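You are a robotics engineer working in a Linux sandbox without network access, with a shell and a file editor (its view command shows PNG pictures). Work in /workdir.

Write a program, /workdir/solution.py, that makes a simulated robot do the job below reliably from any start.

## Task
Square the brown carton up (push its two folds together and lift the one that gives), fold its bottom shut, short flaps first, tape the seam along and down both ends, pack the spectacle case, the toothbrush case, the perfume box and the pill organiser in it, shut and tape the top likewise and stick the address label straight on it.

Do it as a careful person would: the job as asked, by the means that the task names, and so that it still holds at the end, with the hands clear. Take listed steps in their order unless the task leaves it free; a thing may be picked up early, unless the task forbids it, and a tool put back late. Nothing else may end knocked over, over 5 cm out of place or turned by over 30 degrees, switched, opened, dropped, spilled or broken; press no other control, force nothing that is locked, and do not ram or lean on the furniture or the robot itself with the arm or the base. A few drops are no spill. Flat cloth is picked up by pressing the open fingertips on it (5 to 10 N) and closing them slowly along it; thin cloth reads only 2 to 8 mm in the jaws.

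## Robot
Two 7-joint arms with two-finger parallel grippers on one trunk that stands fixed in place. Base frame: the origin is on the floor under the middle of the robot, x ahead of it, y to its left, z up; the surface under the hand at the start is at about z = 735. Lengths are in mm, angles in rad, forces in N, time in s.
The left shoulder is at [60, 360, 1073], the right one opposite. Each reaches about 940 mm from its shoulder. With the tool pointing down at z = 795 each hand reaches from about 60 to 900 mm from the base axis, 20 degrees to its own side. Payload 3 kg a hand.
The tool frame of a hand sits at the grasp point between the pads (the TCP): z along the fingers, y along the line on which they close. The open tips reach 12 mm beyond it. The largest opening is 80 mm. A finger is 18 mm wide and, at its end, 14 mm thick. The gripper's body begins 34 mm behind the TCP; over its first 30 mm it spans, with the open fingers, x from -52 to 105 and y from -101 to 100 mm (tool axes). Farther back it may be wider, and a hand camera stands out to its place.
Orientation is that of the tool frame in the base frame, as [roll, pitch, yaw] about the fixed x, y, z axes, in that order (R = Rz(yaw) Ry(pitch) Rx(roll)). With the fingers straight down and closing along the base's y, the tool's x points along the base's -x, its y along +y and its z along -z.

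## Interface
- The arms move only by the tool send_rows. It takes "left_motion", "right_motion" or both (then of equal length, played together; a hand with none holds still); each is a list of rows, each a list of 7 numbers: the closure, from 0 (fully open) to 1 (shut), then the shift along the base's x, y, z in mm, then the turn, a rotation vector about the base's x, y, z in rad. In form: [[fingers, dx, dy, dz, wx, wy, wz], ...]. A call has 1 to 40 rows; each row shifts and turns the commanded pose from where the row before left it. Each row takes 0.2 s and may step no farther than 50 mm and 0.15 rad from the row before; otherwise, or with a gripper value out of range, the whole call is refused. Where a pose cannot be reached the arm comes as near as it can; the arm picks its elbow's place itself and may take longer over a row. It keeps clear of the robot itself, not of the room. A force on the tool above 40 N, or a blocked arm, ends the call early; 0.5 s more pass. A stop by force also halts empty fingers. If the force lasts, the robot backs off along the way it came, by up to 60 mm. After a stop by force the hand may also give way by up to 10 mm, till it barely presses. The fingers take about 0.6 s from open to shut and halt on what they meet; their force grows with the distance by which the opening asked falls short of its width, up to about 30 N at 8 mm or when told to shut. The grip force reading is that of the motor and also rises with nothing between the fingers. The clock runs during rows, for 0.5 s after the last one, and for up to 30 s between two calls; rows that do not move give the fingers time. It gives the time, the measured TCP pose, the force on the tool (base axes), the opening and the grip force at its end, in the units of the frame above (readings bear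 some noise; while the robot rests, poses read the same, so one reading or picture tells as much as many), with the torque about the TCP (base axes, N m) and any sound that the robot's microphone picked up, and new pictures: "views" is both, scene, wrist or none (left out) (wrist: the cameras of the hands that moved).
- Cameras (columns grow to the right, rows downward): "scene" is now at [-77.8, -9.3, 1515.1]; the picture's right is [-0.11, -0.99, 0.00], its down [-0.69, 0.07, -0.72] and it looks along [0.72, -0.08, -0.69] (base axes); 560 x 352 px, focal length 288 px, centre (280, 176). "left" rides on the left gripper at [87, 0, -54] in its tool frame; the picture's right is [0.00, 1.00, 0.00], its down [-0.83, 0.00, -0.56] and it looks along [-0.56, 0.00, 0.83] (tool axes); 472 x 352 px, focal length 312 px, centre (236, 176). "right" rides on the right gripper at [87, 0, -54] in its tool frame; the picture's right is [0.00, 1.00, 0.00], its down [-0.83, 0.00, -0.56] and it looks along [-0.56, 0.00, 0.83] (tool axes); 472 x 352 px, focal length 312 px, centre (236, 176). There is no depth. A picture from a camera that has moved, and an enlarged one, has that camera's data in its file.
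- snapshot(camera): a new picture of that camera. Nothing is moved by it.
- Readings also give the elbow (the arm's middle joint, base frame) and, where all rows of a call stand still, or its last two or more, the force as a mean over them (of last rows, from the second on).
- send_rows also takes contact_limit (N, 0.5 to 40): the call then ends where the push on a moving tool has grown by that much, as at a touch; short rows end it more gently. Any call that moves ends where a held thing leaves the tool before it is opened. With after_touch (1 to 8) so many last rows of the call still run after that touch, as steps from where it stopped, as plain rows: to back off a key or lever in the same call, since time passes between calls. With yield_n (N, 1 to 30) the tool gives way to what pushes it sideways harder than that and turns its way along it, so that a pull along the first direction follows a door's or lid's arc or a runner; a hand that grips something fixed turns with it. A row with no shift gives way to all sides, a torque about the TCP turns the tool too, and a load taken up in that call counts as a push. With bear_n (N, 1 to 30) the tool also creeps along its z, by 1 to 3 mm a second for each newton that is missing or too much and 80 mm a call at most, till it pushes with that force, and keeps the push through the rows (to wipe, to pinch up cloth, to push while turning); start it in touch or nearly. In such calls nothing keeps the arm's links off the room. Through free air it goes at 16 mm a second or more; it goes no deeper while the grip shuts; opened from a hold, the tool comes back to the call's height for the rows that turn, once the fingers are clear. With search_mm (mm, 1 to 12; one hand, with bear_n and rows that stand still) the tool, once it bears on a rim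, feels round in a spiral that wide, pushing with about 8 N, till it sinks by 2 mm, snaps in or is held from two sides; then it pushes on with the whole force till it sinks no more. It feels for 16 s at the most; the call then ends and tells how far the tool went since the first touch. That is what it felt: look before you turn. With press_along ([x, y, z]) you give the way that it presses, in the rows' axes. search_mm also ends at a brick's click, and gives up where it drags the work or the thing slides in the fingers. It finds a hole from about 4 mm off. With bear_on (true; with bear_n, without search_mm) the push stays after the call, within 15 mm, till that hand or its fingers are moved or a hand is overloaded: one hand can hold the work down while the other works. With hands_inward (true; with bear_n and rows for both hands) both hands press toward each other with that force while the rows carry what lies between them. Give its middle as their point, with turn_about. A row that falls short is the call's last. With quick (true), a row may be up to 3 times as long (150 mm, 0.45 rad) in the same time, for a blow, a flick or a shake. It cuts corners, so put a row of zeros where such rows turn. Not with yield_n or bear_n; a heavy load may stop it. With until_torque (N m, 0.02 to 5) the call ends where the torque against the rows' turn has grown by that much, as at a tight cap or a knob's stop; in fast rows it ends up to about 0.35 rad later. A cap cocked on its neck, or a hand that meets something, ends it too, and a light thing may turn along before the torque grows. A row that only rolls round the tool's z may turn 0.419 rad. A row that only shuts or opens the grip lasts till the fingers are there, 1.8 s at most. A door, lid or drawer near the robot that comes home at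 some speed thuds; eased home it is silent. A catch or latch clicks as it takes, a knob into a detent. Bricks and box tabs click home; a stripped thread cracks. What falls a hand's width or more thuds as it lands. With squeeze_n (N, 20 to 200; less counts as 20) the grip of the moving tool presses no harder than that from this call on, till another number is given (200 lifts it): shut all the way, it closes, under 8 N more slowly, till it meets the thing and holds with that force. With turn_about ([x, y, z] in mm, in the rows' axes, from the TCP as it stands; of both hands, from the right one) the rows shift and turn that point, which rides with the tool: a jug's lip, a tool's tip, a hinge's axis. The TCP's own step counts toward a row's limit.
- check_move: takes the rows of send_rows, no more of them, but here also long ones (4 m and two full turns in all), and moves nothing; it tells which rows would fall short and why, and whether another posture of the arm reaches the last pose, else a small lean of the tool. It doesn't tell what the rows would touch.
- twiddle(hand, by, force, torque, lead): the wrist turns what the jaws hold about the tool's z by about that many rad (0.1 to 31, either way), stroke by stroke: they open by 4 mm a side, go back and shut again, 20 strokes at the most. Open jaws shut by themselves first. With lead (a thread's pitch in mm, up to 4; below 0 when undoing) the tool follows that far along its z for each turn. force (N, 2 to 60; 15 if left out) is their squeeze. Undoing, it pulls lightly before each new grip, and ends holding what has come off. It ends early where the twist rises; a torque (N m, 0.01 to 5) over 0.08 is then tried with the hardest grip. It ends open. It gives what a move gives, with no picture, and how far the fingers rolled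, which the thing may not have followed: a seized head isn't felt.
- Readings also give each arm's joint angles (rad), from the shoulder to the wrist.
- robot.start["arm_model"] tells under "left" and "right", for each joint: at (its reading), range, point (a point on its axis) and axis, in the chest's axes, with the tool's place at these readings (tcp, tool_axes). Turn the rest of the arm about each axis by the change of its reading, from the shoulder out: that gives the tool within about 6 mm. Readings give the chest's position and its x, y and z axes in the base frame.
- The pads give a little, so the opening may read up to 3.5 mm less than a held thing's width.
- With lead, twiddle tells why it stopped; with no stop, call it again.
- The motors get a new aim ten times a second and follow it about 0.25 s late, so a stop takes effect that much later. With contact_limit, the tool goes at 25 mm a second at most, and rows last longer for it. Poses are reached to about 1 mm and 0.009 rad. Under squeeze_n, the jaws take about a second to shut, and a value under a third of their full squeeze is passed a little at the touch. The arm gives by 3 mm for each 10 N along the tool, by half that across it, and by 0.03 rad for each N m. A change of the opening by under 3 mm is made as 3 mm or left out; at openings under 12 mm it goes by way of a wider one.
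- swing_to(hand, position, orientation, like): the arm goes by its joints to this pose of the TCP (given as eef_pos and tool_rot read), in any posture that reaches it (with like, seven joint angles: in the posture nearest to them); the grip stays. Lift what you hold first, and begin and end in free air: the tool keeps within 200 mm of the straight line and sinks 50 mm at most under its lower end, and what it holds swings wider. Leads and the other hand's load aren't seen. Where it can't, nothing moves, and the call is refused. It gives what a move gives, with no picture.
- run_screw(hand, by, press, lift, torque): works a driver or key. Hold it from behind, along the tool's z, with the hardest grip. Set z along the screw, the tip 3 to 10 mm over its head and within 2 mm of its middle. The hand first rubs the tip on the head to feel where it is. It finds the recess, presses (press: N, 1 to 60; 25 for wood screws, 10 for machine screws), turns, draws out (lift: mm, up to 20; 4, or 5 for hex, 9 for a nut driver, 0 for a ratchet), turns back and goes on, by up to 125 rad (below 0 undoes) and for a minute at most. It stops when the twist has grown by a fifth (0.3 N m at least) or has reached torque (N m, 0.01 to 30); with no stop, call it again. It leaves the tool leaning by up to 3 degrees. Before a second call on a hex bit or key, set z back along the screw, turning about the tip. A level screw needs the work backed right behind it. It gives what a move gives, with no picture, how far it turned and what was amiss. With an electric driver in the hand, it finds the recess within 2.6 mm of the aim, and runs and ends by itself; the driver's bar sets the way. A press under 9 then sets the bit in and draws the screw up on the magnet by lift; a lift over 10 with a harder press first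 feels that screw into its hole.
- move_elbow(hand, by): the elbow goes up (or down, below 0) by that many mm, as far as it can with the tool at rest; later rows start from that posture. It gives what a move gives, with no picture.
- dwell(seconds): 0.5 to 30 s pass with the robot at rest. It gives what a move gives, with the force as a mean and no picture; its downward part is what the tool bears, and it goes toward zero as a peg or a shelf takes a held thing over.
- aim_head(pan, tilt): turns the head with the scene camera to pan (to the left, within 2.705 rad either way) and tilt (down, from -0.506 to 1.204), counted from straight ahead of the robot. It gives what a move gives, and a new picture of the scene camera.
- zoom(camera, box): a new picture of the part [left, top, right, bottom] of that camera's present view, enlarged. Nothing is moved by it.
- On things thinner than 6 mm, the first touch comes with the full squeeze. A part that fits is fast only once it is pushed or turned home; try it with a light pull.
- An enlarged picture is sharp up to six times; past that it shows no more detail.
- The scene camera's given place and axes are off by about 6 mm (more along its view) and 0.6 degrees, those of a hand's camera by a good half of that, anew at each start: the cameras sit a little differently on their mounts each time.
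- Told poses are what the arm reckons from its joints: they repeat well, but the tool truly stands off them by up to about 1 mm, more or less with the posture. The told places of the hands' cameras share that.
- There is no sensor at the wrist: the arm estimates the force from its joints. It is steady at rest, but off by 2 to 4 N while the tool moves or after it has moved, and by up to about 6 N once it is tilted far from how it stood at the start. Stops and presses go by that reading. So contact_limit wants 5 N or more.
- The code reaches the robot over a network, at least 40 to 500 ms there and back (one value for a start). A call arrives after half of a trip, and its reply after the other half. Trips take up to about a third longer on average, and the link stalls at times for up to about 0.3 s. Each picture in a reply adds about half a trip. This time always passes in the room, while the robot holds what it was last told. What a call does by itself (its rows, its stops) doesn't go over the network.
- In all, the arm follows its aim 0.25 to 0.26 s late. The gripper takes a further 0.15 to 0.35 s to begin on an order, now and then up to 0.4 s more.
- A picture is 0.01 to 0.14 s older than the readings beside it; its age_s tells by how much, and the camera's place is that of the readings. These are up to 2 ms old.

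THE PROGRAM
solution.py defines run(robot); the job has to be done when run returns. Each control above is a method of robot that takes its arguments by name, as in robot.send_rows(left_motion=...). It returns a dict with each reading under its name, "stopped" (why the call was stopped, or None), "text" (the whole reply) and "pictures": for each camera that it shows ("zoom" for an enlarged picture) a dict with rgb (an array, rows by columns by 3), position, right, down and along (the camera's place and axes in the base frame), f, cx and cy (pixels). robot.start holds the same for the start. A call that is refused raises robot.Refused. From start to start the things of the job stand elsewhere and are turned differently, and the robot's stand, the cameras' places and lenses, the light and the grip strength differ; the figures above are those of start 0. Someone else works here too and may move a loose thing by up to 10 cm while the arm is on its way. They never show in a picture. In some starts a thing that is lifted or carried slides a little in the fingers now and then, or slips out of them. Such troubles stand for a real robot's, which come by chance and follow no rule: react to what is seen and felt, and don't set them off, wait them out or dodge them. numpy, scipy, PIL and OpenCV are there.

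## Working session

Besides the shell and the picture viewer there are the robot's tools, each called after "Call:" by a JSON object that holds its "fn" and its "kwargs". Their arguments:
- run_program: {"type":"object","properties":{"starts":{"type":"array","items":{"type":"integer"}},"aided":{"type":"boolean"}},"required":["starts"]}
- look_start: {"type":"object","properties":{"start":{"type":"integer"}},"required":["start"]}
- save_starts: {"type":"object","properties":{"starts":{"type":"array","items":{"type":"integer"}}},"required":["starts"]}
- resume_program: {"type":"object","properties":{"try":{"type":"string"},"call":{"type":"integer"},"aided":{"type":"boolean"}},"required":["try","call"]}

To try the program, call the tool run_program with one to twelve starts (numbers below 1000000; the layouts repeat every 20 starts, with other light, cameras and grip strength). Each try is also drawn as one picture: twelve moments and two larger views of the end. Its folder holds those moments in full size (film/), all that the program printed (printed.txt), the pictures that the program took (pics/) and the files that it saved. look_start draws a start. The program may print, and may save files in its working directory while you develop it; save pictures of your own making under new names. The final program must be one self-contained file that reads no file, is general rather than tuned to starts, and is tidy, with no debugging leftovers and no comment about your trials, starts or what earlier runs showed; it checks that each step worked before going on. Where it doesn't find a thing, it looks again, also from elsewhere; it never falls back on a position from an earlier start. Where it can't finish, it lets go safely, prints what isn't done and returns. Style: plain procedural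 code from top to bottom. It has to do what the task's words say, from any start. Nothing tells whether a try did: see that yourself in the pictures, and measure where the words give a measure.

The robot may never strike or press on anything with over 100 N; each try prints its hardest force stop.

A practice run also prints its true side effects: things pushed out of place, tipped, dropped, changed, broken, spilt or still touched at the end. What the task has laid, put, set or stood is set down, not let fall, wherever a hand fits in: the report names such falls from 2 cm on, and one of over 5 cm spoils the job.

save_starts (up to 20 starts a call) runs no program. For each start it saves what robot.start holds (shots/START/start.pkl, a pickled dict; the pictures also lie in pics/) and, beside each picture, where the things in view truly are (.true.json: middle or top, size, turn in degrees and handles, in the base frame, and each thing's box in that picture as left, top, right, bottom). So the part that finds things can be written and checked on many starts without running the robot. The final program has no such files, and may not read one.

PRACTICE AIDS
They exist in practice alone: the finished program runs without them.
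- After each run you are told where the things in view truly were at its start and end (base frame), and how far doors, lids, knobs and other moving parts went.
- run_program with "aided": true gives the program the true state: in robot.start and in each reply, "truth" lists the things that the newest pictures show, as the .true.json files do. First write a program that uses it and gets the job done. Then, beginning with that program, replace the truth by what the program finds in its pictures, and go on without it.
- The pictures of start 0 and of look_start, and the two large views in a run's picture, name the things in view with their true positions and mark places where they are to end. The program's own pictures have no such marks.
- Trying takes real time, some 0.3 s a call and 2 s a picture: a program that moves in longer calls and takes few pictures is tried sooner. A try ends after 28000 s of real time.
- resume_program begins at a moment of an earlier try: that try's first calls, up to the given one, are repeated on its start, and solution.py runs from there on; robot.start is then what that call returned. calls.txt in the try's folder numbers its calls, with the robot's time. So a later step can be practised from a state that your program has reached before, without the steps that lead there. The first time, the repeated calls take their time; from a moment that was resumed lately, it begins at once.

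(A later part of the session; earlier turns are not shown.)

```bash
cd /workdir; ls src dev; cat src/a_base.py src/b_kin.py
```

```text
dev:
L.py
L2.py
P.py
e1.py
e10.py
e11.py
e12.py
e13.py
e14.py
e15.py
e16.py
e17.py
e18.py
e19.py
e2.py
e20.py
e21.py
e22.py
e23.py
e24.py
e25.py
e26.py
e27.py
e28.py
e29.py
e3.py
e30.py
e31.py
e32.py
e33.py
e34.py
e35.py
e36.py
e37.py
e38.py
e39.py
e4.py
e40.py
e41.py
e42.py
e43.py
e44.py
e5.py
e6.py
e7.py
e8.py
e9.py
fake.py
kin.py
last.sh
lay.py
lg.sh
lib0.py
lib1.py
lib2.py
lib3.py
lib4.py
lib5.py
lib6.py
mk.sh
mont.py
vt.py

src:
a_base.py
b_kin.py
c_models.py
d_see.py
e_routes.py
f_move.py
"""Make up a flat carton, pack it, tape it and label it with two arms.

Lengths are in mm, forces in N, joint angles in rad and all other angles in degrees.
A pose is (position, rotation matrix); a waypoint may add the closure of the fingers.
Things are modelled as sets of boxes, which serve both to find them in pictures and to keep clear of them.
"""
import cv2
import numpy as np
from scipy.optimize import least_squares
from scipy.spatial.transform import Rotation

HANDS = ('left', 'right')
UP = np.array([0., 0., 1.])
TABLE = 735.

# The latest readings, the commanded poses and what is known of the cameras and the things.
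S = {}


# ---------------------------------------------------------------- geometry

def vec(*values):
    return np.array(values, float)


def unit(v):
    return v / np.linalg.norm(v)


def sin(angle):
    return np.sin(np.radians(angle))


def cos(angle):
    return np.cos(np.radians(angle))


def turn(axis, angle):
    return Rotation.from_rotvec(unit(axis) * np.radians(angle)).as_matrix()


def heading(yaw):
    """The level direction of this yaw and the one to its right."""
    return vec(cos(yaw), sin(yaw), 0), vec(sin(yaw), -cos(yaw), 0)


def wrap(angle, period=180):
    return (angle + period / 2) % period - period / 2


def tool(z, side):
    """Tool orientation with the fingers along z and the camera toward side."""
    z = unit(z)
    x = unit(side - z * (side @ z))
    return np.column_stack([x, np.cross(z, x), z])


def other_way(route):
    """The same route with the two fingers swapped."""
    return [(w[0], w[1] * vec(-1, -1, 1), *w[2:]) for w in route]


def between(a, b, step, angle):
    """Poses from a (left out) to b in steps of at most step mm and angle rad."""
    shift, spin = b[0] - a[0], Rotation.from_matrix(b[1] @ a[1].T).as_rotvec()
    n = int(max(np.linalg.norm(shift) / step, np.linalg.norm(spin) / angle)) + 1
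    return [(a[0] + shift * s, Rotation.from_rotvec(spin * s).as_matrix() @ a[1]) for s in np.arange(1, n + 1) / n]


def dense(route, step=40, angle=.15):
    return [route[0][:2]] + [p for a, b in zip(route, route[1:]) for p in between(a, b, step, angle)]


CORNERS = np.array([[i, j, k] for i in (0, 1) for j in (0, 1) for k in (0, 1)], float)


def block(low, high, axes=np.eye(3), origin=0.):
    """The eight corners of the box from low to high, in axes given as rows."""
    return origin + (np.array(low) + CORNERS * np.subtract(high, low)) @ np.array(axes)


def stand(boxes, x, y, yaw):
    """Boxes given in a thing's own frame, put on the table at this place."""
    return np.array(boxes) @ turn(UP, yaw).T + vec(x, y, TABLE)


def distance(points, boxes):
    """How far each point lies outside the nearest of the boxes (below 0 inside)."""
    nearest = np.full(points.shape[:-1], 999.)
    for box in boxes:
        sides = box[[4, 2, 1]] - box[0]
        size = np.linalg.norm(sides, axis=1)
        out = np.abs((points - box.mean(0)) @ (sides.T / size)) - size / 2
        nearest = np.minimum(nearest, np.linalg.norm(np.maximum(out, 0), axis=-1) + np.minimum(out.max(-1), 0))
    return nearest


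# ---------------------------------------------------------------- the arms' kinematics

LIMITS = np.array([[-2.862, 2.862], [-1.727, 1.727], [-2.862, 2.862], [.105, 3.036],
                   [-2.862, 2.862], [-.575, 3.124], [-3.647, 2.076]])
SHOULDER = {'left': vec(60, 360, 1073), 'right': vec(60, -360, 1073)}
SENSE = {'left': vec(-1, 1, -1, 1, -1, 1, -1), 'right': np.ones(7)}
LINKS = np.array([[0, 0, 0], [0, 0, 0], [0, 0, 316], [82.5, 0, 0], [-82.5, 0, 384], [0, 0, 0], [-88, 0, 0]])
REST = vec(0, -.5, 0, 1.9, 0, 1.74, 0)
# Balls that fill an arm, as (link, centre, radius), and a hand without its fingers, as (centre, radius).
ARM_BALLS = [(2, (0, 0, 0), 58), (2, (0, 0, -100), 62), (3, (0, 68, 0), 50), (3, (0, -68, 0), 50),
             (3, (-82.5, 0, 80), 60), (4, (0, 0, -200), 62), (4, (0, 0, 0), 58), (4, (0, 85, 0), 48),
             (4, (0, -85, 0), 48), (6, (0, 0, -35), 50), (6, (0, 0, 60), 50)]
ARM_RADII = np.array([ball[2] for ball in ARM_BALLS])
HAND_BALLS = np.array([(0, y, z, r) for y in (-80, -54, -27, 0, 27, 54, 80) for z, r in ((-56, 23), (-80, 27))]
                      + [(-37, 0, -60, 15), (-37, 0, -80, 15), (55, 0, -68, 16), (86, 0, -62, 19)])


def about(axis, angles):
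    matrix = np.zeros(np.shape(angles) + (3, 3))
    j, k = (axis + 1) % 3, (axis + 2) % 3
    matrix[..., axis, axis] = 1
    matrix[..., j, j] = matrix[..., k, k] = np.cos(angles)
    matrix[..., k, j] = np.sin(angles)
    matrix[..., j, k] = -np.sin(angles)
    return matrix


def chain(hand, q):
    """The frames of the seven joints and of the tool, for any array of postures."""
    q = q * SENSE[hand]
    p, R, frames = SHOULDER[hand], np.eye(3), []
    for i in range(7):
        p = p + R @ LINKS[i]
        R = R @ about(1 if i % 2 else 2, q[..., i])
        frames.append((p + 0 * R[..., 0], R))
    return frames + [(p + 207 * R[..., 2], R)]


def arm_balls(hand, q):
    frames = chain(hand, q)
    return np.stack([frames[i][0] + frames[i][1] @ vec(*centre) for i, centre, _ in ARM_BALLS], -2)


def hand_balls(p, R, closure=0.):
    """Rows of centre and radius that fill a hand with its fingers."""
    half = 40 * (1 - closure)
    fingers = [(0, side * (half + r - 1), z, r) for side in (1, -1) for z, r in ((5, 8), (-9, 10), (-24, 13))]
    balls = np.vstack([fingers, HAND_BALLS])
    return np.c_[p + balls[:, :3] @ R.T, balls[:, 3]]


def swept(route):
    """The balls of a hand all along a route."""
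    return np.vstack([hand_balls(*route[0])] + [hand_balls(p, R, *b[2:]) for a, b in zip(route, route[1:]) for p, R in between(a, b, 12, .12)])


def room(balls, boxes):
    return (distance(balls[:, :3], boxes) - balls[:, 3]).min()


def postures(hand, p, R, n=120):
    """All postures that reach a pose, for n angles of the last joint."""
    q7 = np.tile(np.linspace(-np.pi, np.pi, n, endpoint=False), 4)
    wrist_over, shoulder = np.repeat([0, 0, 1, 1], n), np.repeat([1, -1, 1, -1], n)
    R6 = R @ about(2, -q7)
    wrist = p - 207 * R[:, 2] + 88 * R6[..., 0] - SHOULDER[hand]
    a, b = 316 * 384 - 82.5 ** 2, 82.5 * 700
    with np.errstate(invalid='ignore', divide='ignore'):
        q4 = np.arctan2(b, a) + np.arccos(((wrist ** 2).sum(1) - 2 * 82.5 ** 2 - 316 ** 2 - 384 ** 2) / 2 / np.hypot(a, b))
        u = about(1, -q4) @ vec(82.5, 0, 316) + LINKS[4]
        w = np.einsum('nji,nj->ni', R6, wrist)
        q5 = np.arcsin(-w[:, 1] / u[:, 0])
    q5 = np.where(wrist_over, np.pi - q5, q5)
    q6 = np.arctan2(u[:, 0] * np.cos(q5), u[:, 2]) - np.arctan2(w[:, 0], w[:, 2])
    z = R6 @ about(1, -q6) @ about(2, -q5) @ about(1, -q4)
    q1 = np.arctan2(shoulder * z[:, 1, 2], shoulder * z[:, 0, 2])
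    q2 = shoulder * np.arccos(np.clip(z[:, 2, 2], -1, 1))
    q3 = np.arctan2(shoulder * z[:, 2, 1], -shoulder * z[:, 2, 0])
    q = np.stack([q1, q2, q3, q4, q5, q6, q7], 1) * SENSE[hand]
    q = wrap(q[np.isfinite(q).all(1)] - LIMITS.mean(1), 2 * np.pi) + LIMITS.mean(1)
    return q[((q > LIMITS[:, 0]) & (q < LIMITS[:, 1])).all(1)]


def track(hand, q, poses):
    """The joint paths (pose, posture, joint) that the arm takes along the poses from the postures q."""
    q, path = np.atleast_2d(q), []
    for p, R in poses:
        for _ in range(3):
            frames = chain(hand, q)
            tip, facing = frames[-1]
            axes = np.stack([frames[i][1][..., 1 if i % 2 else 2] * SENSE[hand][i] for i in range(7)], 1)
            arms = tip[:, None] - np.stack([frames[i][0] for i in range(7)], 1)
            J = np.concatenate([np.cross(axes, arms) / 1000, axes], 2)
            error = np.concatenate([(p - tip) / 1000, Rotation.from_matrix(R @ facing.transpose(0, 2, 1)).as_rotvec()], 1)
            change = J @ np.linalg.solve(J.transpose(0, 2, 1) @ J + 1e-4 * np.eye(6), error[..., None])
            q = q + np.clip(change[..., 0], -.3, .3)
        path.append(q)
```

```bash
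cd /workdir; cat src/c_models.py src/d_see.py
```

```text
# ---------------------------------------------------------------- the things

# The carton: half its inside length and width, half the walls' height, the flaps' length, the card's thickness.
HALF_LONG, HALF_WIDE, HALF_HIGH, FLAP, CARD = 120., 85., 50.5, 85., 3.5
SHORT_HINGE = HALF_HIGH - CARD
# The height of the upper hinge line over the table, on the other flaps and on the closed bottom.
RIM = {False: 2 * HALF_HIGH + FLAP + .5, True: 2 * HALF_HIGH + CARD}
# The things to pack, in order: their size, and how much smaller their round edges make them look.
ITEMS = {'spectacle case': ((145, 52, 34), 10), 'perfume box': ((85, 45, 36), 2),
         'toothbrush case': ((185, 32, 26), 7), 'pill organiser': ((125, 34, 22), 5)}
LABEL_HEIGHT = 75.
# The tape gun lies on its side. Its frame: from the middle of the handle, x toward the roller, z up.
GUN_HEIGHT = 29.
ROLLER = vec(236, -33, 0)
GUN = np.array([block((-57, -8, -15), (80, 8, 15)), block((59, -20, -29), (240, 12, -26)),
                block((0, -1, -25), (134, 1, 25), turn(UP, 59.7), vec(165, 64, 0))]
               + [block((-49, -13, -25), (49, 13, 25), turn(UP, a), vec(132, 27, 0)) for a in range(0, 180, 30)])


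def panels(corners, hinge, lower, upper):
    """The walls round these four corners and their flaps, folded inward by the given angles (None for no flap)."""
    boxes = []
    for i in range(4):
        start, along = corners[i], corners[(i + 1) % 4] - corners[i]
        length = np.linalg.norm(along)
        along = along / length
        out = np.cross(along, hinge)
        boxes.append(block((0, 0, -HALF_HIGH), (length, CARD, HALF_HIGH), (along, out, hinge), start))
        for way, angle in ((-hinge, lower[i]), (hinge, upper[i])):
            if angle is not None:
                axes = along, out * cos(angle) + way * sin(angle), way * cos(angle) - out * sin(angle)
                boxes.append(block((2.5, 0, 0), (length - 2.5, CARD, FLAP), axes, start + way * (SHORT_HINGE if i % 2 else HALF_HIGH)))
    return np.array(boxes)


def flat_carton(x, y, yaw):
    """The carton lying flat about the middle between its folds; its own y runs to the fold that lies on the table."""
    low, lifted = CARD, CARD + 2 * HALF_WIDE * sin(2)
    corners = [vec(0, 205, low), vec(0, -35, low), vec(0, -205, lifted), vec(0, 35, lifted)]
    return stand(panels(corners, vec(-1, 0, 0), [0] * 4, [0] * 4), x, y, yaw)


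def carton(x, y, yaw, right=0., ahead=0., left=0., behind=0., shear=0., upright=False):
    """The standing carton, its seam along yaw, with the angles of its upper flaps."""
    z, lean = RIM[upright] - HALF_HIGH, HALF_WIDE * sin(shear)
    corners = [vec(a * HALF_LONG + b * lean, b * HALF_WIDE * cos(shear), z) for a, b in ((-1, -1), (1, -1), (1, 1), (-1, 1))]
    return stand(panels(corners, UP, [90 if upright else 0] * 4, [right, ahead, left, behind]), x, y, yaw)


def brick(x, y, yaw, size):
    return stand([block((-size[0] / 2, -size[1] / 2, 0), (size[0] / 2, size[1] / 2, size[2]))], x, y, yaw)


def gun(x, y, yaw):
    return stand(GUN + UP * GUN_HEIGHT, x, y, yaw)


def label(x, y, yaw, height=LABEL_HEIGHT):
    """The label, its long side along yaw."""
    return stand([block((-57, -38, height - .3), (57, 38, height))], x, y, yaw)


def feeder(x, y, yaw):
    """The feeder under the label at this place, with the label's free end."""
    return stand([block((-33, -60, 0), (85, 60, LABEL_HEIGHT)), block((-57, -38, LABEL_HEIGHT - 3), (0, 38, LABEL_HEIGHT))], x, y, yaw)


# ---------------------------------------------------------------- pictures

# Colours against the table's grey, as (least hue, most hue, least saturation, most saturation, least brightness).
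COLOURS = {'carton': (15, 48, .25, 9, .08), 'tape': (20, 47, .78, 9, .1), 'gun': (-15, 50, .52, 9, .08),
           'spectacle case': (-170, -105, .22, 9, .1), 'perfume box': (-55, 4, .12, .55, .45),
           'toothbrush case': (155, 205, .32, 9, .1), 'pill organiser': (46, 75, .65, 9, .2),
           'label': (-180, 180, 0, .2, 1.35), 'table': (-180, 180, 0, .1, .72)}


def project(view, points, mount=None):
    """Pixels and depths of points; mount is the camera's error as a shift and a rotation vector."""
    mount = S['mount'][view['camera']] if mount is None else mount
    local = ((points - view['position']) @ view['axes'].T - mount[:3]) @ Rotation.from_rotvec(mount[3:]).as_matrix()
    depth = np.maximum(local[..., 2:], 5.)
    return view['f'] * local[..., :2] / depth + vec(view['cx'] - .5, view['cy'] - .5), depth[..., 0]


def on_level(view, pixel, z):
    """Where the ray through a pixel meets the height z."""
    mount = S['mount'][view['camera']]
    ray = vec(pixel[0] + .5 - view['cx'], pixel[1] + .5 - view['cy'], view['f'])
    ray = Rotation.from_rotvec(mount[3:]).apply(ray) @ view['axes']
    origin = view['position'] + mount[:3] @ view['axes']
    return origin + ray * (z - origin[2]) / min(ray[2], -1e-6)


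def sample(image, pixels):
    """An image's values at these pixels, and nan outside it."""
    grid = np.clip(pixels, -9, 9999).astype(np.float32).reshape(-1, 1 if pixels.ndim < 3 else pixels.shape[-2], 2)
    values = cv2.remap(image.astype(np.float32), grid, None, cv2.INTER_LINEAR, borderValue=(np.nan,) * 3)
    return values.reshape(pixels.shape[:-1] + image.shape[2:])


def silhouette(view, boxes):
    image = np.zeros(view['rgb'].shape[:2], np.uint8)
    for pixels in project(view, boxes)[0]:
        cv2.fillConvexPoly(image, cv2.convexHull(np.clip(pixels * 8, -1e5, 1e5).astype(np.int32)), 1, shift=3)
    return image


def hidden_by_robot(view):
    """The pixels that the robot itself covers."""
    hidden = np.zeros(view['rgb'].shape[:2], np.uint8)
    for hand in HANDS:
        p, R = pose(hand)
        half = S[hand + '_width'] / 2
        fingers = [block((-11, side * (half - 1), -36), (11, side * (half + thick), tip), R.T, p)
                   for side in (1, -1) for thick, tip in ((18, 14), (30, -12))]
        hidden |= silhouette(view, np.array(fingers))
        if hand == view['camera']:
            continue
        arm = np.c_[arm_balls(hand, joints(hand)), ARM_RADII]
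        limbs = [np.linspace(arm[i], arm[j], 6) for i, j in ((0, 1), (4, 5), (5, 7), (5, 8), (6, 9), (9, 10))]
        balls = np.vstack(limbs + [arm, hand_balls(p, R)[6:]])
        for pixel, depth, radius in zip(*project(view, balls[:, :3]), balls[:, 3]):
            if depth > radius and np.abs(pixel).max() < 1e4:
                cv2.circle(hidden, (int(pixel[0]), int(pixel[1])), int(view['f'] * (radius + 6) / depth), 1, -1)
    return hidden > 0


def make_view(camera, picture):
    view = dict(picture, camera=camera, axes=np.array([picture[k] for k in ('right', 'down', 'along')], float))
    view['hidden'] = hidden_by_robot(view)
    return view


def set_white(views, centre):
    """Take a camera's grey from the table round centre."""
    grid = np.mgrid[-120:200:40j, -380:380:60j].reshape(2, -1).T
    points = np.c_[grid + centre[:2], np.full(len(grid), TABLE)]
    colours = np.vstack([sample(np.where(v['hidden'][..., None], np.nan, v['rgb']), project(v, points)[0]) for v in views])
    logs = np.log(colours[np.isfinite(colours).all(1)] + 5)
    greys = logs[np.ptp(logs, axis=1) < .28]
    white = np.median(greys if len(greys) > 20 else logs, axis=0)
    for reach in (.2, .12, .08):
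        off = logs - white
        near = (np.ptp(off, axis=1) < reach) & (np.abs(off[:, 1]) < .3)
        white = np.median(logs[near], axis=0) if near.any() else white
    S['white'][views[0]['camera']] = np.exp(white) - 5


def mask(view, colour):
    """Which pixels have this colour."""
    if colour not in view:
        light = cv2.GaussianBlur(view['rgb'].astype(np.float32), (0, 0), .8) / S['white'][view['camera']]
        r, g, b = np.log(light + .02).transpose(2, 0, 1)
        x, y = (2 * r - g - b) / 6 ** .5, (g - b) / 2 ** .5
        hue0, hue1, pale, deep, dark = COLOURS[colour]
        saturation = np.hypot(x, y)
        view[colour] = (((np.degrees(np.arctan2(y, x)) - hue0) % 360 <= hue1 - hue0) & (saturation >= pale) & (saturation < deep)
                        & (light.max(2) > dark))
    return view[colour]


def outline(view, boxes, colour, reach):
    """Match points on the outline of the boxes with the nearest border of the colour, within reach mm.

    Gives the points (as two corners and a share), the normals in mm a pixel, the matched pixels and the number tried.
    """
    pixels = project(view, boxes)[0]
    ends, shares = [], []
    for k, corners in enumerate(pixels):
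        hull = cv2.convexHull(corners.astype(np.float32), returnPoints=False)[:, 0]
        for i, j in zip(hull, np.roll(hull, -1)):
            n = min(int(np.linalg.norm(corners[j] - corners[i]) / 5), 150)
            ends += [(8 * k + i, 8 * k + j)] * n
            shares += list((np.arange(n) + .5) / n)
    ends, shares = np.array(ends + [(0, 7)]), np.array(shares + [.5])[:, None]
    a, b = boxes.reshape(-1, 3)[ends.T]
    at, depth = project(view, a + (b - a) * shares)
    along = np.diff(pixels.reshape(-1, 2)[ends], axis=1)[:, 0]
    normal = along[:, ::-1] * vec(1, -1) / (np.linalg.norm(along, axis=1, keepdims=True) + 1e-9)
    scale = depth / view['f']
    offsets = np.linspace(-1, 1, 41) * np.maximum(reach / scale, 2.5)[:, None]
    lines = at[:, None] + offsets[..., None] * normal[:, None]
    seen = (sample(silhouette(view, boxes), at + 2.5 * normal) < .1) & (sample(view['hidden'], lines).sum(1) == 0)
    profile = sample(cv2.GaussianBlur(mask(view, colour).astype(np.float32), (0, 0), 1), lines) - .5
    steps = (profile[:, :-1] >= 0) & (profile[:, 1:] < 0)
    rows, i = np.arange(len(at)), np.where(steps, np.abs(np.arange(40) - 19.5), 99).argmin(1)
    found = seen & steps[rows, i]
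    part = profile[rows, i] / (profile[rows, i] - profile[rows, i + 1] + 1e-9)
    border = lines[rows, i] + part[:, None] * (lines[rows, i + 1] - lines[rows, i])
    return ends[found], shares[found], (normal * scale[:, None])[found], border[found], seen.sum()


def fit(model, guess, spread, colour, views, reaches=(14, 8, 4), cameras=()):
    """Fit model(*values) to the borders of a colour, and with it the mounts of the named cameras.

    The values stay within about spread of the guess. Gives them and the share of the outline that matches.
    """
    n = len(guess)
    values = np.r_[guess, np.zeros(6 * len(cameras))]
    prior = values.copy()
    spread = np.r_[spread, np.ravel([vec(4, 4, 7, .008, .008, .008) * (1 if c == 'scene' else .55) for c in cameras])]

    def errors(values):
        corners = model(*values[:n]).reshape(-1, 3)
        mounts = dict(zip(cameras, values[n:].reshape(-1, 6)))
        out = []
        for view, (ends, shares, normal, border, _) in zip(views, matches):
            a, b = corners[ends.T]
            out.append(((project(view, a + (b - a) * shares, mounts.get(view['camera']))[0] - border) * normal).sum(1))
        return np.concatenate(out)

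    def cost(values):
        off = errors(values)
        return np.r_[np.sign(off) * np.sqrt(np.log1p((off * 4 / reach) ** 2)), 2 * (values - prior) / spread]

    for reach in reaches:
        matches = [outline(view, model(*values[:n]), colour, reach) for view in views]
        values = least_squares(cost, values, x_scale=spread, max_nfev=12).x
        S['mount'].update(zip(cameras, values[n:].reshape(-1, 6)))
    return values[:n], (np.abs(errors(values)) < 2.5).sum() / max(sum(match[4] for match in matches), 25)


def search(model, starts, colour, views):
    """From each start, shift and turn the model till it covers the most of the colour; the best come first."""
    gains = [np.where(view['hidden'], 0, mask(view, colour) * 2 - 1).astype(np.int8) for view in views]

    def cover(values):
        boxes = model(*values)
        return sum((silhouette(view, boxes) * gain).sum() for view, gain in zip(views, gains))

    results = []
    for start in starts:
        values = np.array(start, float)
        best = cover(values)
        for step in (24, 12, 6, 3):
            for _ in range(8):
                trials = values + np.eye(3, len(values))[[0, 1, 2, 0, 1, 2]] * vec(1, 1, .6, -1, -1, -.6)[:, None] * step
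                scores = [cover(trial) for trial in trials]
                if max(scores) <= best:
                    break
                values, best = trials[np.argmax(scores)], max(scores)
        results.append((best, values))
    return [values for _, values in sorted(results, key=lambda result: -result[0])]


def patches(view, colour, z, area):
    """The places, at height z, of the patches of a colour that are about area mm2 large in the picture."""
    image = cv2.morphologyEx((mask(view, colour) & ~view['hidden']).astype(np.uint8), cv2.MORPH_OPEN, np.ones((2, 2), np.uint8))
    _, _, stats, middles = cv2.connectedComponentsWithStats(image)
    found = []
    for pixels, middle in zip(stats[1:, cv2.CC_STAT_AREA], middles[1:]):
        place = on_level(view, middle, z)
        ratio = pixels * (project(view, place)[1] / view['f']) ** 2 / area
        if .15 < ratio < 3 and 380 < place[0] < 1200 and abs(place[1]) < 850:
            found.append((abs(np.log(ratio)), place))
    return [place for _, place in sorted(found, key=lambda patch: patch[0])[:4]]
```

```bash
cd /workdir; cat src/e_routes.py src/f_move.py
```

```text
# ---------------------------------------------------------------- routes

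def tip_at(point, z, side, closure):
    """The waypoint that puts the middle between the fingertips on a point."""
    R = tool(z, side)
    return point - 12 * R[:, 2], R, closure


def raised(waypoint, shift):
    return (waypoint[0] + shift, *waypoint[1:])


def carton_axes(place, upright):
    """The seam's direction u, the direction w to its right, and points from the middle of the upper hinge lines."""
    u, w = heading(place[2])
    return u, w, lambda a, b, h: vec(place[0], place[1], TABLE + RIM[upright] + h) + u * a + w * b


def squaring_routes(flat, goal):
    """Stages of (step, {hand: route}) that square the flat carton up and stand it at goal, bottom flaps up."""
    def pair(middle, frame, left, right, lean):
        ways = []
        for side, offset in ((1, left), (-1, right)):
            R = frame @ turn(vec(1, 0, 0), -side * lean) @ tool(-UP, vec(0, side, 0))
            ways.append((middle + frame @ offset - R @ vec(-9, 0, 12), R, .45))
        return ways

    def folds(angle, push):
        """Where the two folds are when the walls have opened by this angle and the right fold has risen."""
        tilt = angle * .415
        return (vec(-12, 205 - 240 * (1 - cos(tilt)) - push, 3.5 + 240 * sin(tilt) + min(angle, 1)),
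                vec(-12, -205 + 170 * (1 - cos(angle - tilt)) + push, 9 + 170 * sin(angle - tilt) - min(angle, 3)))

    def lying(angle, push, height=0):
        return pair(vec(flat[0], flat[1], TABLE + height), turn(UP, flat[2]), *folds(angle, push), 7)

    def carried(x, y, z, angle, lean, roll, yaw):
        half = np.sqrt(240 ** 2 + 170 ** 2 + 2 * 240 * 170 * cos(angle)) / 2 - 2
        return pair(vec(x, y, z), turn(UP, yaw) @ turn(vec(0, 1, 0), roll), vec(-12, half, 0), vec(-12, -half, 0), lean)

    start = vec(flat[0], flat[1], TABLE) + turn(UP, flat[2]) @ (sum(folds(60, 3)) / 2 * vec(0, 1, 1))
    air, down = vec(goal[0] - 50, goal[1] + 40, 950), vec(goal[0], goal[1], TABLE + HALF_HIGH + FLAP + .5)
    keys = np.array([(*start, 60, 7, 0, flat[2]), (*(start + air)[:2] / 2, 940, 75, 50, 0, flat[2] / 2),
                     (*air, 85, 90, 0, 0), (*air, 95, 90, 90, 0), (*down + 26 * UP, 126, 90, 90, 0),
                     (*down, 126, 90, 90, 0), (*down, 60, 90, 90, 0)])
    stages = [(45, [lying(0, -9, 130)]), (15, [lying(0, -9, 45), lying(0, -9, 10)]), (5, [lying(0, -9)]), (4, [lying(0, 7)]),
              (5, [lying(6, 7), lying(12, 7), lying(20, 6), lying(28, 5)]), (10, [lying(45, 4), lying(60, 3)])]
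    for a, b, n in zip(keys, keys[1:], (16, 12, 20, 14, 5, 20)):
        stages.append((45, [carried(*key) for key in np.linspace(a, b, n + 1)[1:]]))
    stages.append((45, [[raised(way, 150 * UP) for way in stages[-1][1][-1]]]))
    return [(step, {hand: [both[i] for both in ways] for i, hand in enumerate(HANDS)}) for step, ways in stages]


def dragging_routes(place, goal, upright, flaps):
    """Routes that pinch one of the flaps (0 to 3, standing up) and drag the carton to goal."""
    routes = []
    spin = wrap(goal[2] - place[2])
    for flap in flaps:
        def pinch(share, height, closure):
            u, w, at = carton_axes(place[:3] + share * vec(goal[0] - place[0], goal[1] - place[1], spin), upright)
            if flap % 2:
                return at((2 - flap) * (HALF_LONG + CARD / 2), 0, 60 + height), tool(-UP, w), closure
            return at(0, (1 - flap) * (HALF_WIDE + CARD / 2), 67 + height), tool(-UP, u), closure

        route = [pinch(0, 90, .4), pinch(0, 0, .4)] + [pinch(s, 0, 1) for s in np.linspace(0, 1, 9)] + [pinch(1, 0, .4), pinch(1, 90, .4)]
        routes += [route, other_way(route)]
    return routes


def closing_routes(place, upright, spread):
    """The parts of both hands in shutting the upper flaps, of which the long ones stand out by spread degrees."""
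    u, w, at = carton_axes(place, upright)

    def level(depth, b, h, closure, pitch, roll=0):
        side = UP * cos(roll) - w * sin(roll)
        return tip_at(at(HALF_LONG - depth, b, h), -u * cos(pitch) - side * sin(pitch), side, closure)

    def pinch(angle, closure, depth=33):
        return level(depth, HALF_WIDE - 68 * sin(angle) + 1.75 * cos(angle), 68 * cos(angle) + 1.75 * sin(angle), closure, 8, angle)

    def straddle(depth, b, h):
        return tip_at(at(depth + 40 - HALF_LONG, b, h) + 9 * leaning[:, 0], leaning[:, 2], w, 0.)

    def above(a, b, h):
        return tip_at(at(a, b, h), -UP, -u, 0.)

    def hook(angle, depth, gap):
        """One open finger behind the near long flap, depth below its edge."""
        edge = at(50, -HALF_WIDE, 0) + (w * sin(angle) + UP * cos(angle)) * FLAP - (w * cos(angle) - UP * sin(angle)) * CARD
        back, across = w * sin(angle * .45) + UP * cos(angle * .45), w * cos(angle * .45) - UP * sin(angle * .45)
        return tip_at(edge + across * (40 - gap) - back * depth, -back, -u, 0.)

    leaning = tool(w * sin(25) - UP * cos(25), w)
    near_short = [(-15, 10, 130), (-15, 10, 62), (-3, 10, 62), (29, 10, 55), (52, 6, 35), (56, 6, 29)]
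    far_short = [(-25, 130), (-15, 58), (0, 58), (34, 54), (34, 25), (34, -8)]
    held = straddle(80, 2, -6)
    return {
        'shorts': {'left': [level(d, 40, h + 8.5, 1., 15) for d, h in far_short], 'right': [straddle(*x) for x in near_short]},
        'hold shorts': {'right': [straddle(63, 2, 11), straddle(80, 2, 7), held]},
        'reach long': {'left': [level(-20, 40, 25, 1., 15), pinch(-spread, .3, -20), pinch(-spread, .3)]},
        'first long': {'left': [pinch(a, 1.) for a in np.linspace(-spread, 62, int((62 + spread) / 8) + 1)]},
        'cross over': {'right': [raised(held, UP * h - w * 15) for h in (25, 125)] + [above(50, -57, 120)] * (spread > 20)
                       + [hook(-spread, -35, 16), hook(-spread, 22, 16)]},
        'second long': {'right': [hook(a, 16 - a / 10, 0) for a in np.arange(10 - spread, -4, 10)]
                        + [above(50, 70 * sin(a) - 3.5 * cos(a) - 45, 70 * cos(a) + 3.5 * sin(a)) for a in (10, 20, 32, 43)] + [above(50, 0, 36)]},
        'let go': {'left': [pinch(62, .75), pinch(62, .75, -20)]},
        'press': {'right': [above(50, 0, 3)]},
        'take over': {'left': [level(-20, 0, 40, 0., 20), level(30, 0, 25, 0., 20), level(30, 0, 3, 0., 20)]},
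        'shift': {'right': [above(50, 0, 40), above(-85, 0, 40), above(-85, 0, 10), above(-85, 0, -1)]}}


def hold(place, upright, beside, height):
    """The left hand's waypoint over the shut flaps: across the seam, or beside the way of the tape gun."""
    u, w, at = carton_axes(place, upright)
    a, b, bearing, lean, closure = (60, 60, 18, 45, .4) if beside else (58, -2, 42, 24, 0.)
    out = w * cos(bearing) + u * sin(bearing)
    return tip_at(at(a, b, height + 2 + 9 * sin(lean)), -out * sin(lean) - UP * cos(lean), out, closure)


def gun_grasp(slide=0., lift=0., pitch=0.):
    """The right hand's pose in the gun's frame."""
    return vec(56 + slide, 0, 2.5 + lift), tool(vec(sin(28 + pitch), 0, -cos(28 + pitch)), vec(1, 0, 0))


def taping_routes(place, upright, grasp):
    """Stages of (step, route) that roll the gun up one end, along the seam and down the other end."""
    u, w, at = carton_axes(place, upright)

    def roller(a, h, tilt):
        nose = -u * sin(tilt) - UP * cos(tilt)
        frame = np.column_stack([nose, np.cross(-w, nose), -w])
        return at(a, 0, h) + frame @ (grasp[0] - ROLLER), frame @ grasp[1], 1.

    stages = [(45, [(-160, 130, -10)]), (20, [(-160, 70, -25), (-150, -66, -25)]), (8, [(-140, -66, -25)]),
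              (4, [(-126, -62, -25), (-124, -35, -25), (-123, -3, -25)]),
              (5, [(-127, 14, -25), (-121, 18, -25), (-111, 16, -25), (-100, 11, -20)]), (8, [(-60, 11, 0)]),
              (12, [(60, 11, 15), (110, 11, 38)]), (6, [(122, 12, 50), (132, 10, 56), (137, 2, 58), (136, -7, 58)]),
              (5, [(127, -10, 58), (125, -30, 58), (123, -62, 58)]), (20, [(170, -50, 50), (170, 60, 45)])]
    return [(step, [roller(*x) for x in ways]) for step, ways in stages]


def turning_route(hand, place, goal):
    """One hand's part in turning the carton over about a diagonal, with a corner between its fingers."""
    def corner(middle, bearing, roll, pitch, gap):
        axis = heading(bearing)[0]
        out = axis if hand == 'left' else -axis
        z = -out * cos(pitch) - UP * sin(pitch)
        return tip_at(middle + out * (135.3 + gap + 9 * sin(pitch)), z, turn(axis, roll) @ -UP, .55)

    first, last = (place[2] - 32.8) % 180, 92
    start, end = vec(place[0], place[1], TABLE + 126), vec(goal[0], goal[1], TABLE + 74)
    air = (start + end) / 2 + UP * 116
    return ([corner(start + 110 * UP, first, 0, 15, 50), corner(start, first, 0, 15, 30)]
            + [corner(start + h * UP, first, 0, 15, -3) for h in (0, 15)]
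            + [corner(air, (first + last) / 2, roll, 0, -3) for roll in range(0, 181, 15)]
            + [corner(end + h * UP, last, 180, 15, gap) for h, gap in ((15, -3), (0, -3), (0, 35), (110, 55))])


def spreading_route(hand, place, upright):
    """One hand's part in bending a long flap far outward, so that it stays out of the way."""
    u, w, at = carton_axes(place, upright)
    out = w * np.sign(w[1]) * (1 if hand == 'left' else -1)
    near = out[0] < 0

    def finger(angle):
        lean = np.interp(angle, [0, 60, 130], [30, 10, 10] if near else [0, -5, -5])
        point = at(0, 0, 0) + out * (HALF_WIDE - max(0, lean - angle) * .3) + np.interp(angle, [0, 60], [65, 55]) * (out * sin(angle) + UP * cos(angle))
        return tip_at(point + (UP * sin(angle) - out * cos(angle)) * 9 * abs(cos(angle + lean)), -out * sin(lean) - UP * cos(lean), out, 1.)

    return ([raised(finger(-10), 90 * UP + out * 80 * near), raised(finger(-10), 45 * UP)]
            + [finger(a) for a in (-10, 15, 30, 45, 60, 75, 90, 110, 130, 110, 90, 60)] + [raised(finger(60), 120 * UP)])


# ---------------------------------------------------------------- moving

def call(name, **arguments):
    reply = getattr(S['robot'], name)(**arguments)
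    S.update(reply)
    return reply


def pose(hand):
    return vec(*S[hand + '_eef_pos']), Rotation.from_euler('xyz', S[hand + '_tool_rot']).as_matrix()


def joints(hand):
    return vec(*S[hand + '_joint angles'])


def other(hand):
    return HANDS[hand == 'left']


def move(routes, step=45, angle=.14, **options):
    """Play the hands' routes together. True if it ended at a touch that was asked for; any other stop is an error."""
    rows, aim = {hand: [] for hand in routes}, dict(S['aim'])
    for ways in zip(*routes.values()):
        changes = {}
        for hand, way in zip(routes, ways):
            changes[hand] = np.r_[way[0] - aim[hand][0], Rotation.from_matrix(way[1] @ aim[hand][1].T).as_rotvec()]
            aim[hand] = way[:2]
            S['closure'][hand] = way[2] if len(way) > 2 else S['closure'][hand]
        n = int(max(max(np.linalg.norm(c[:3]) / step, np.linalg.norm(c[3:]) / angle) for c in changes.values()) - 1e-6) + 1
        for hand in routes:
            rows[hand] += [np.r_[S['closure'][hand], changes[hand] / n].tolist()] * n
    count = len(rows[hand])
    for part in np.array_split(np.arange(count), (count + 39) // 40):
        stopped = call('send_rows', **{hand + '_motion': rows[hand][part[0]:part[-1] + 1] for hand in routes}, **options)['stopped']
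        if stopped:
            break
    for hand in routes:
        S['aim'][hand] = pose(hand) if stopped or 'bear_n' in options else aim[hand]
    if stopped and 'contact_limit' not in options:
        raise RuntimeError('a move was stopped: ' + stopped)
    return bool(stopped)


def go(hand, *route, **options):
    return move({hand: route}, **options)


def shift(hand, by, **options):
    return go(hand, raised(S['aim'][hand], by), **options)


def grip(hand, closure, **options):
    go(hand, (*S['aim'][hand], closure), **options)
    return S[hand + '_width']


def bear_down(hand, force):
    """Press down and keep the push while the other hand works."""
    go(hand, *[S['aim'][hand]] * 8, bear_n=force, press_along=[0, 0, -1], bear_on=True)


def crowding(gap, wanted):
    return 10 * np.clip(1 - gap / wanted, 0, None) ** 2


def room_boxes():
    """The wall to the right of the table and the door frame that stands out from it."""
    near, right, _ = S['table']
    return [block((-500, right - 500, 0), (1500, right - 15, 2500)), block((-500, right - 500, 0), (near + 10, right + 105, 2500))]


def strain(hand, q, avoid=()):
    """How near the postures come to the joints' limits, the room, the things and the balls to avoid."""
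    margin = np.minimum(q - LIMITS[:, 0], LIMITS[:, 1] - q)
    margin[..., 3] = np.minimum(margin[..., 3], q[..., 3] - .45)
    balls = arm_balls(hand, q)
    boxes = room_boxes() + [box for name in ('carton', 'feeder') for box in S['boxes'].get(name, ())]
    gap = np.minimum(distance(balls, boxes), balls[..., 2] - TABLE - 45) - ARM_RADII
    cost = crowding(margin, .35).sum(-1) + crowding(gap.min(-1), 30)
    if len(avoid):
        squares = (balls ** 2).sum(-1)[..., None] - 2 * balls @ avoid[:, :3].T + (avoid[:, :3] ** 2).sum(1)
        cost += crowding(((np.sqrt(np.maximum(squares, 0)) - avoid[:, 3]).min(-1) - ARM_RADII).min(-1), 50)
    return cost


def plan(hand, routes, avoid=(), like=None):
    """The easiest of the routes, as (cost, the posture to begin it in, route)."""
    best = (np.inf, None, None)
    for route in routes:
        poses = dense(route)
        q = postures(hand, *poses[0])
        if len(q):
            path = track(hand, q, poses)
            miss = np.linalg.norm(chain(hand, path)[-1][0] - np.array([p for p, _ in poses])[:, None], axis=-1)
            cost = (strain(hand, path, avoid) + miss ** 2).max(0)
            if like is None:
                cost += .5 * (path[..., 1:3] ** 2).sum(-1).mean(0) + .05 * ((q - REST) ** 2).sum(1)
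            else:
                cost += 10 * ((q - like) ** 2).sum(1)
            if cost.min() < best[0]:
                best = (cost.min(), q[cost.argmin()], route)
    return best


def swing_straight(hand, q, splits=3):
    """Go to a posture by the joints, in halves where the whole way is refused."""
    p, R = chain(hand, q)[-1]
    try:
        reply = call('swing_to', hand=hand, position=p.tolist(), orientation=Rotation.from_matrix(R).as_euler('xyz').tolist(), like=q.tolist())
    except S['robot'].Refused:
        if not splits:
            raise RuntimeError('the %s arm cannot swing there' % hand)
        swing_straight(hand, (joints(hand) + q) / 2, splits - 1)
        return swing_straight(hand, q, splits - 1)
    S['aim'][hand] = pose(hand)
    if reply['stopped']:
        raise RuntimeError('a swing was stopped: ' + reply['stopped'])


def swing(hand, q):
    """Go to a posture, by way of higher ones if the straight way comes near something."""
    def higher(q):
        p, R = chain(hand, q)[-1]
        return np.clip(track(hand, q, between((p, R), (p + 120 * UP, R), 40, 1))[-1, 0], LIMITS[:, 0] + .1, LIMITS[:, 1] - .1)

    def cost(way):
        path = np.vstack([np.linspace(a, b, 14)[1:] for a, b in zip([now] + way, way)])
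        fingers = np.vstack([hand_balls(p, R) for p, R in zip(*chain(hand, path)[-1])])
        apart = np.linalg.norm(fingers[:, None, :3] - arm[:, :3], axis=-1) - fingers[:, 3:] - arm[:, 3]
        return strain(hand, path, arm).max() + crowding(min(room(fingers, boxes), apart.min()), 30) + .5 * len(way)

    now = joints(hand)
    arm = np.vstack([np.c_[arm_balls(other(hand), joints(other(hand))), ARM_RADII], hand_balls(*pose(other(hand)))])
    boxes = room_boxes() + [box for thing in S['boxes'].values() for box in thing]
    ways = [[q], [higher(q), q], [higher(now), q], [higher(now), higher(q), q], [REST, q], [higher(now), REST, higher(q), q]]
    for posture in min(ways, key=cost):
        if np.abs(posture - joints(hand)).max() > .02:
            swing_straight(hand, posture)


def enter(hand, routes, **options):
    """Swing to the beginning of the easiest route and give that route."""
    cost, q, route = plan(hand, routes, **options)
    if cost > 100:
        raise RuntimeError('out of the reach of the %s arm' % hand)
    swing(hand, q)
    go(hand, route[0])
    return route


def rest(*hands):
    for hand in hands or HANDS:
        swing(hand, REST)
```

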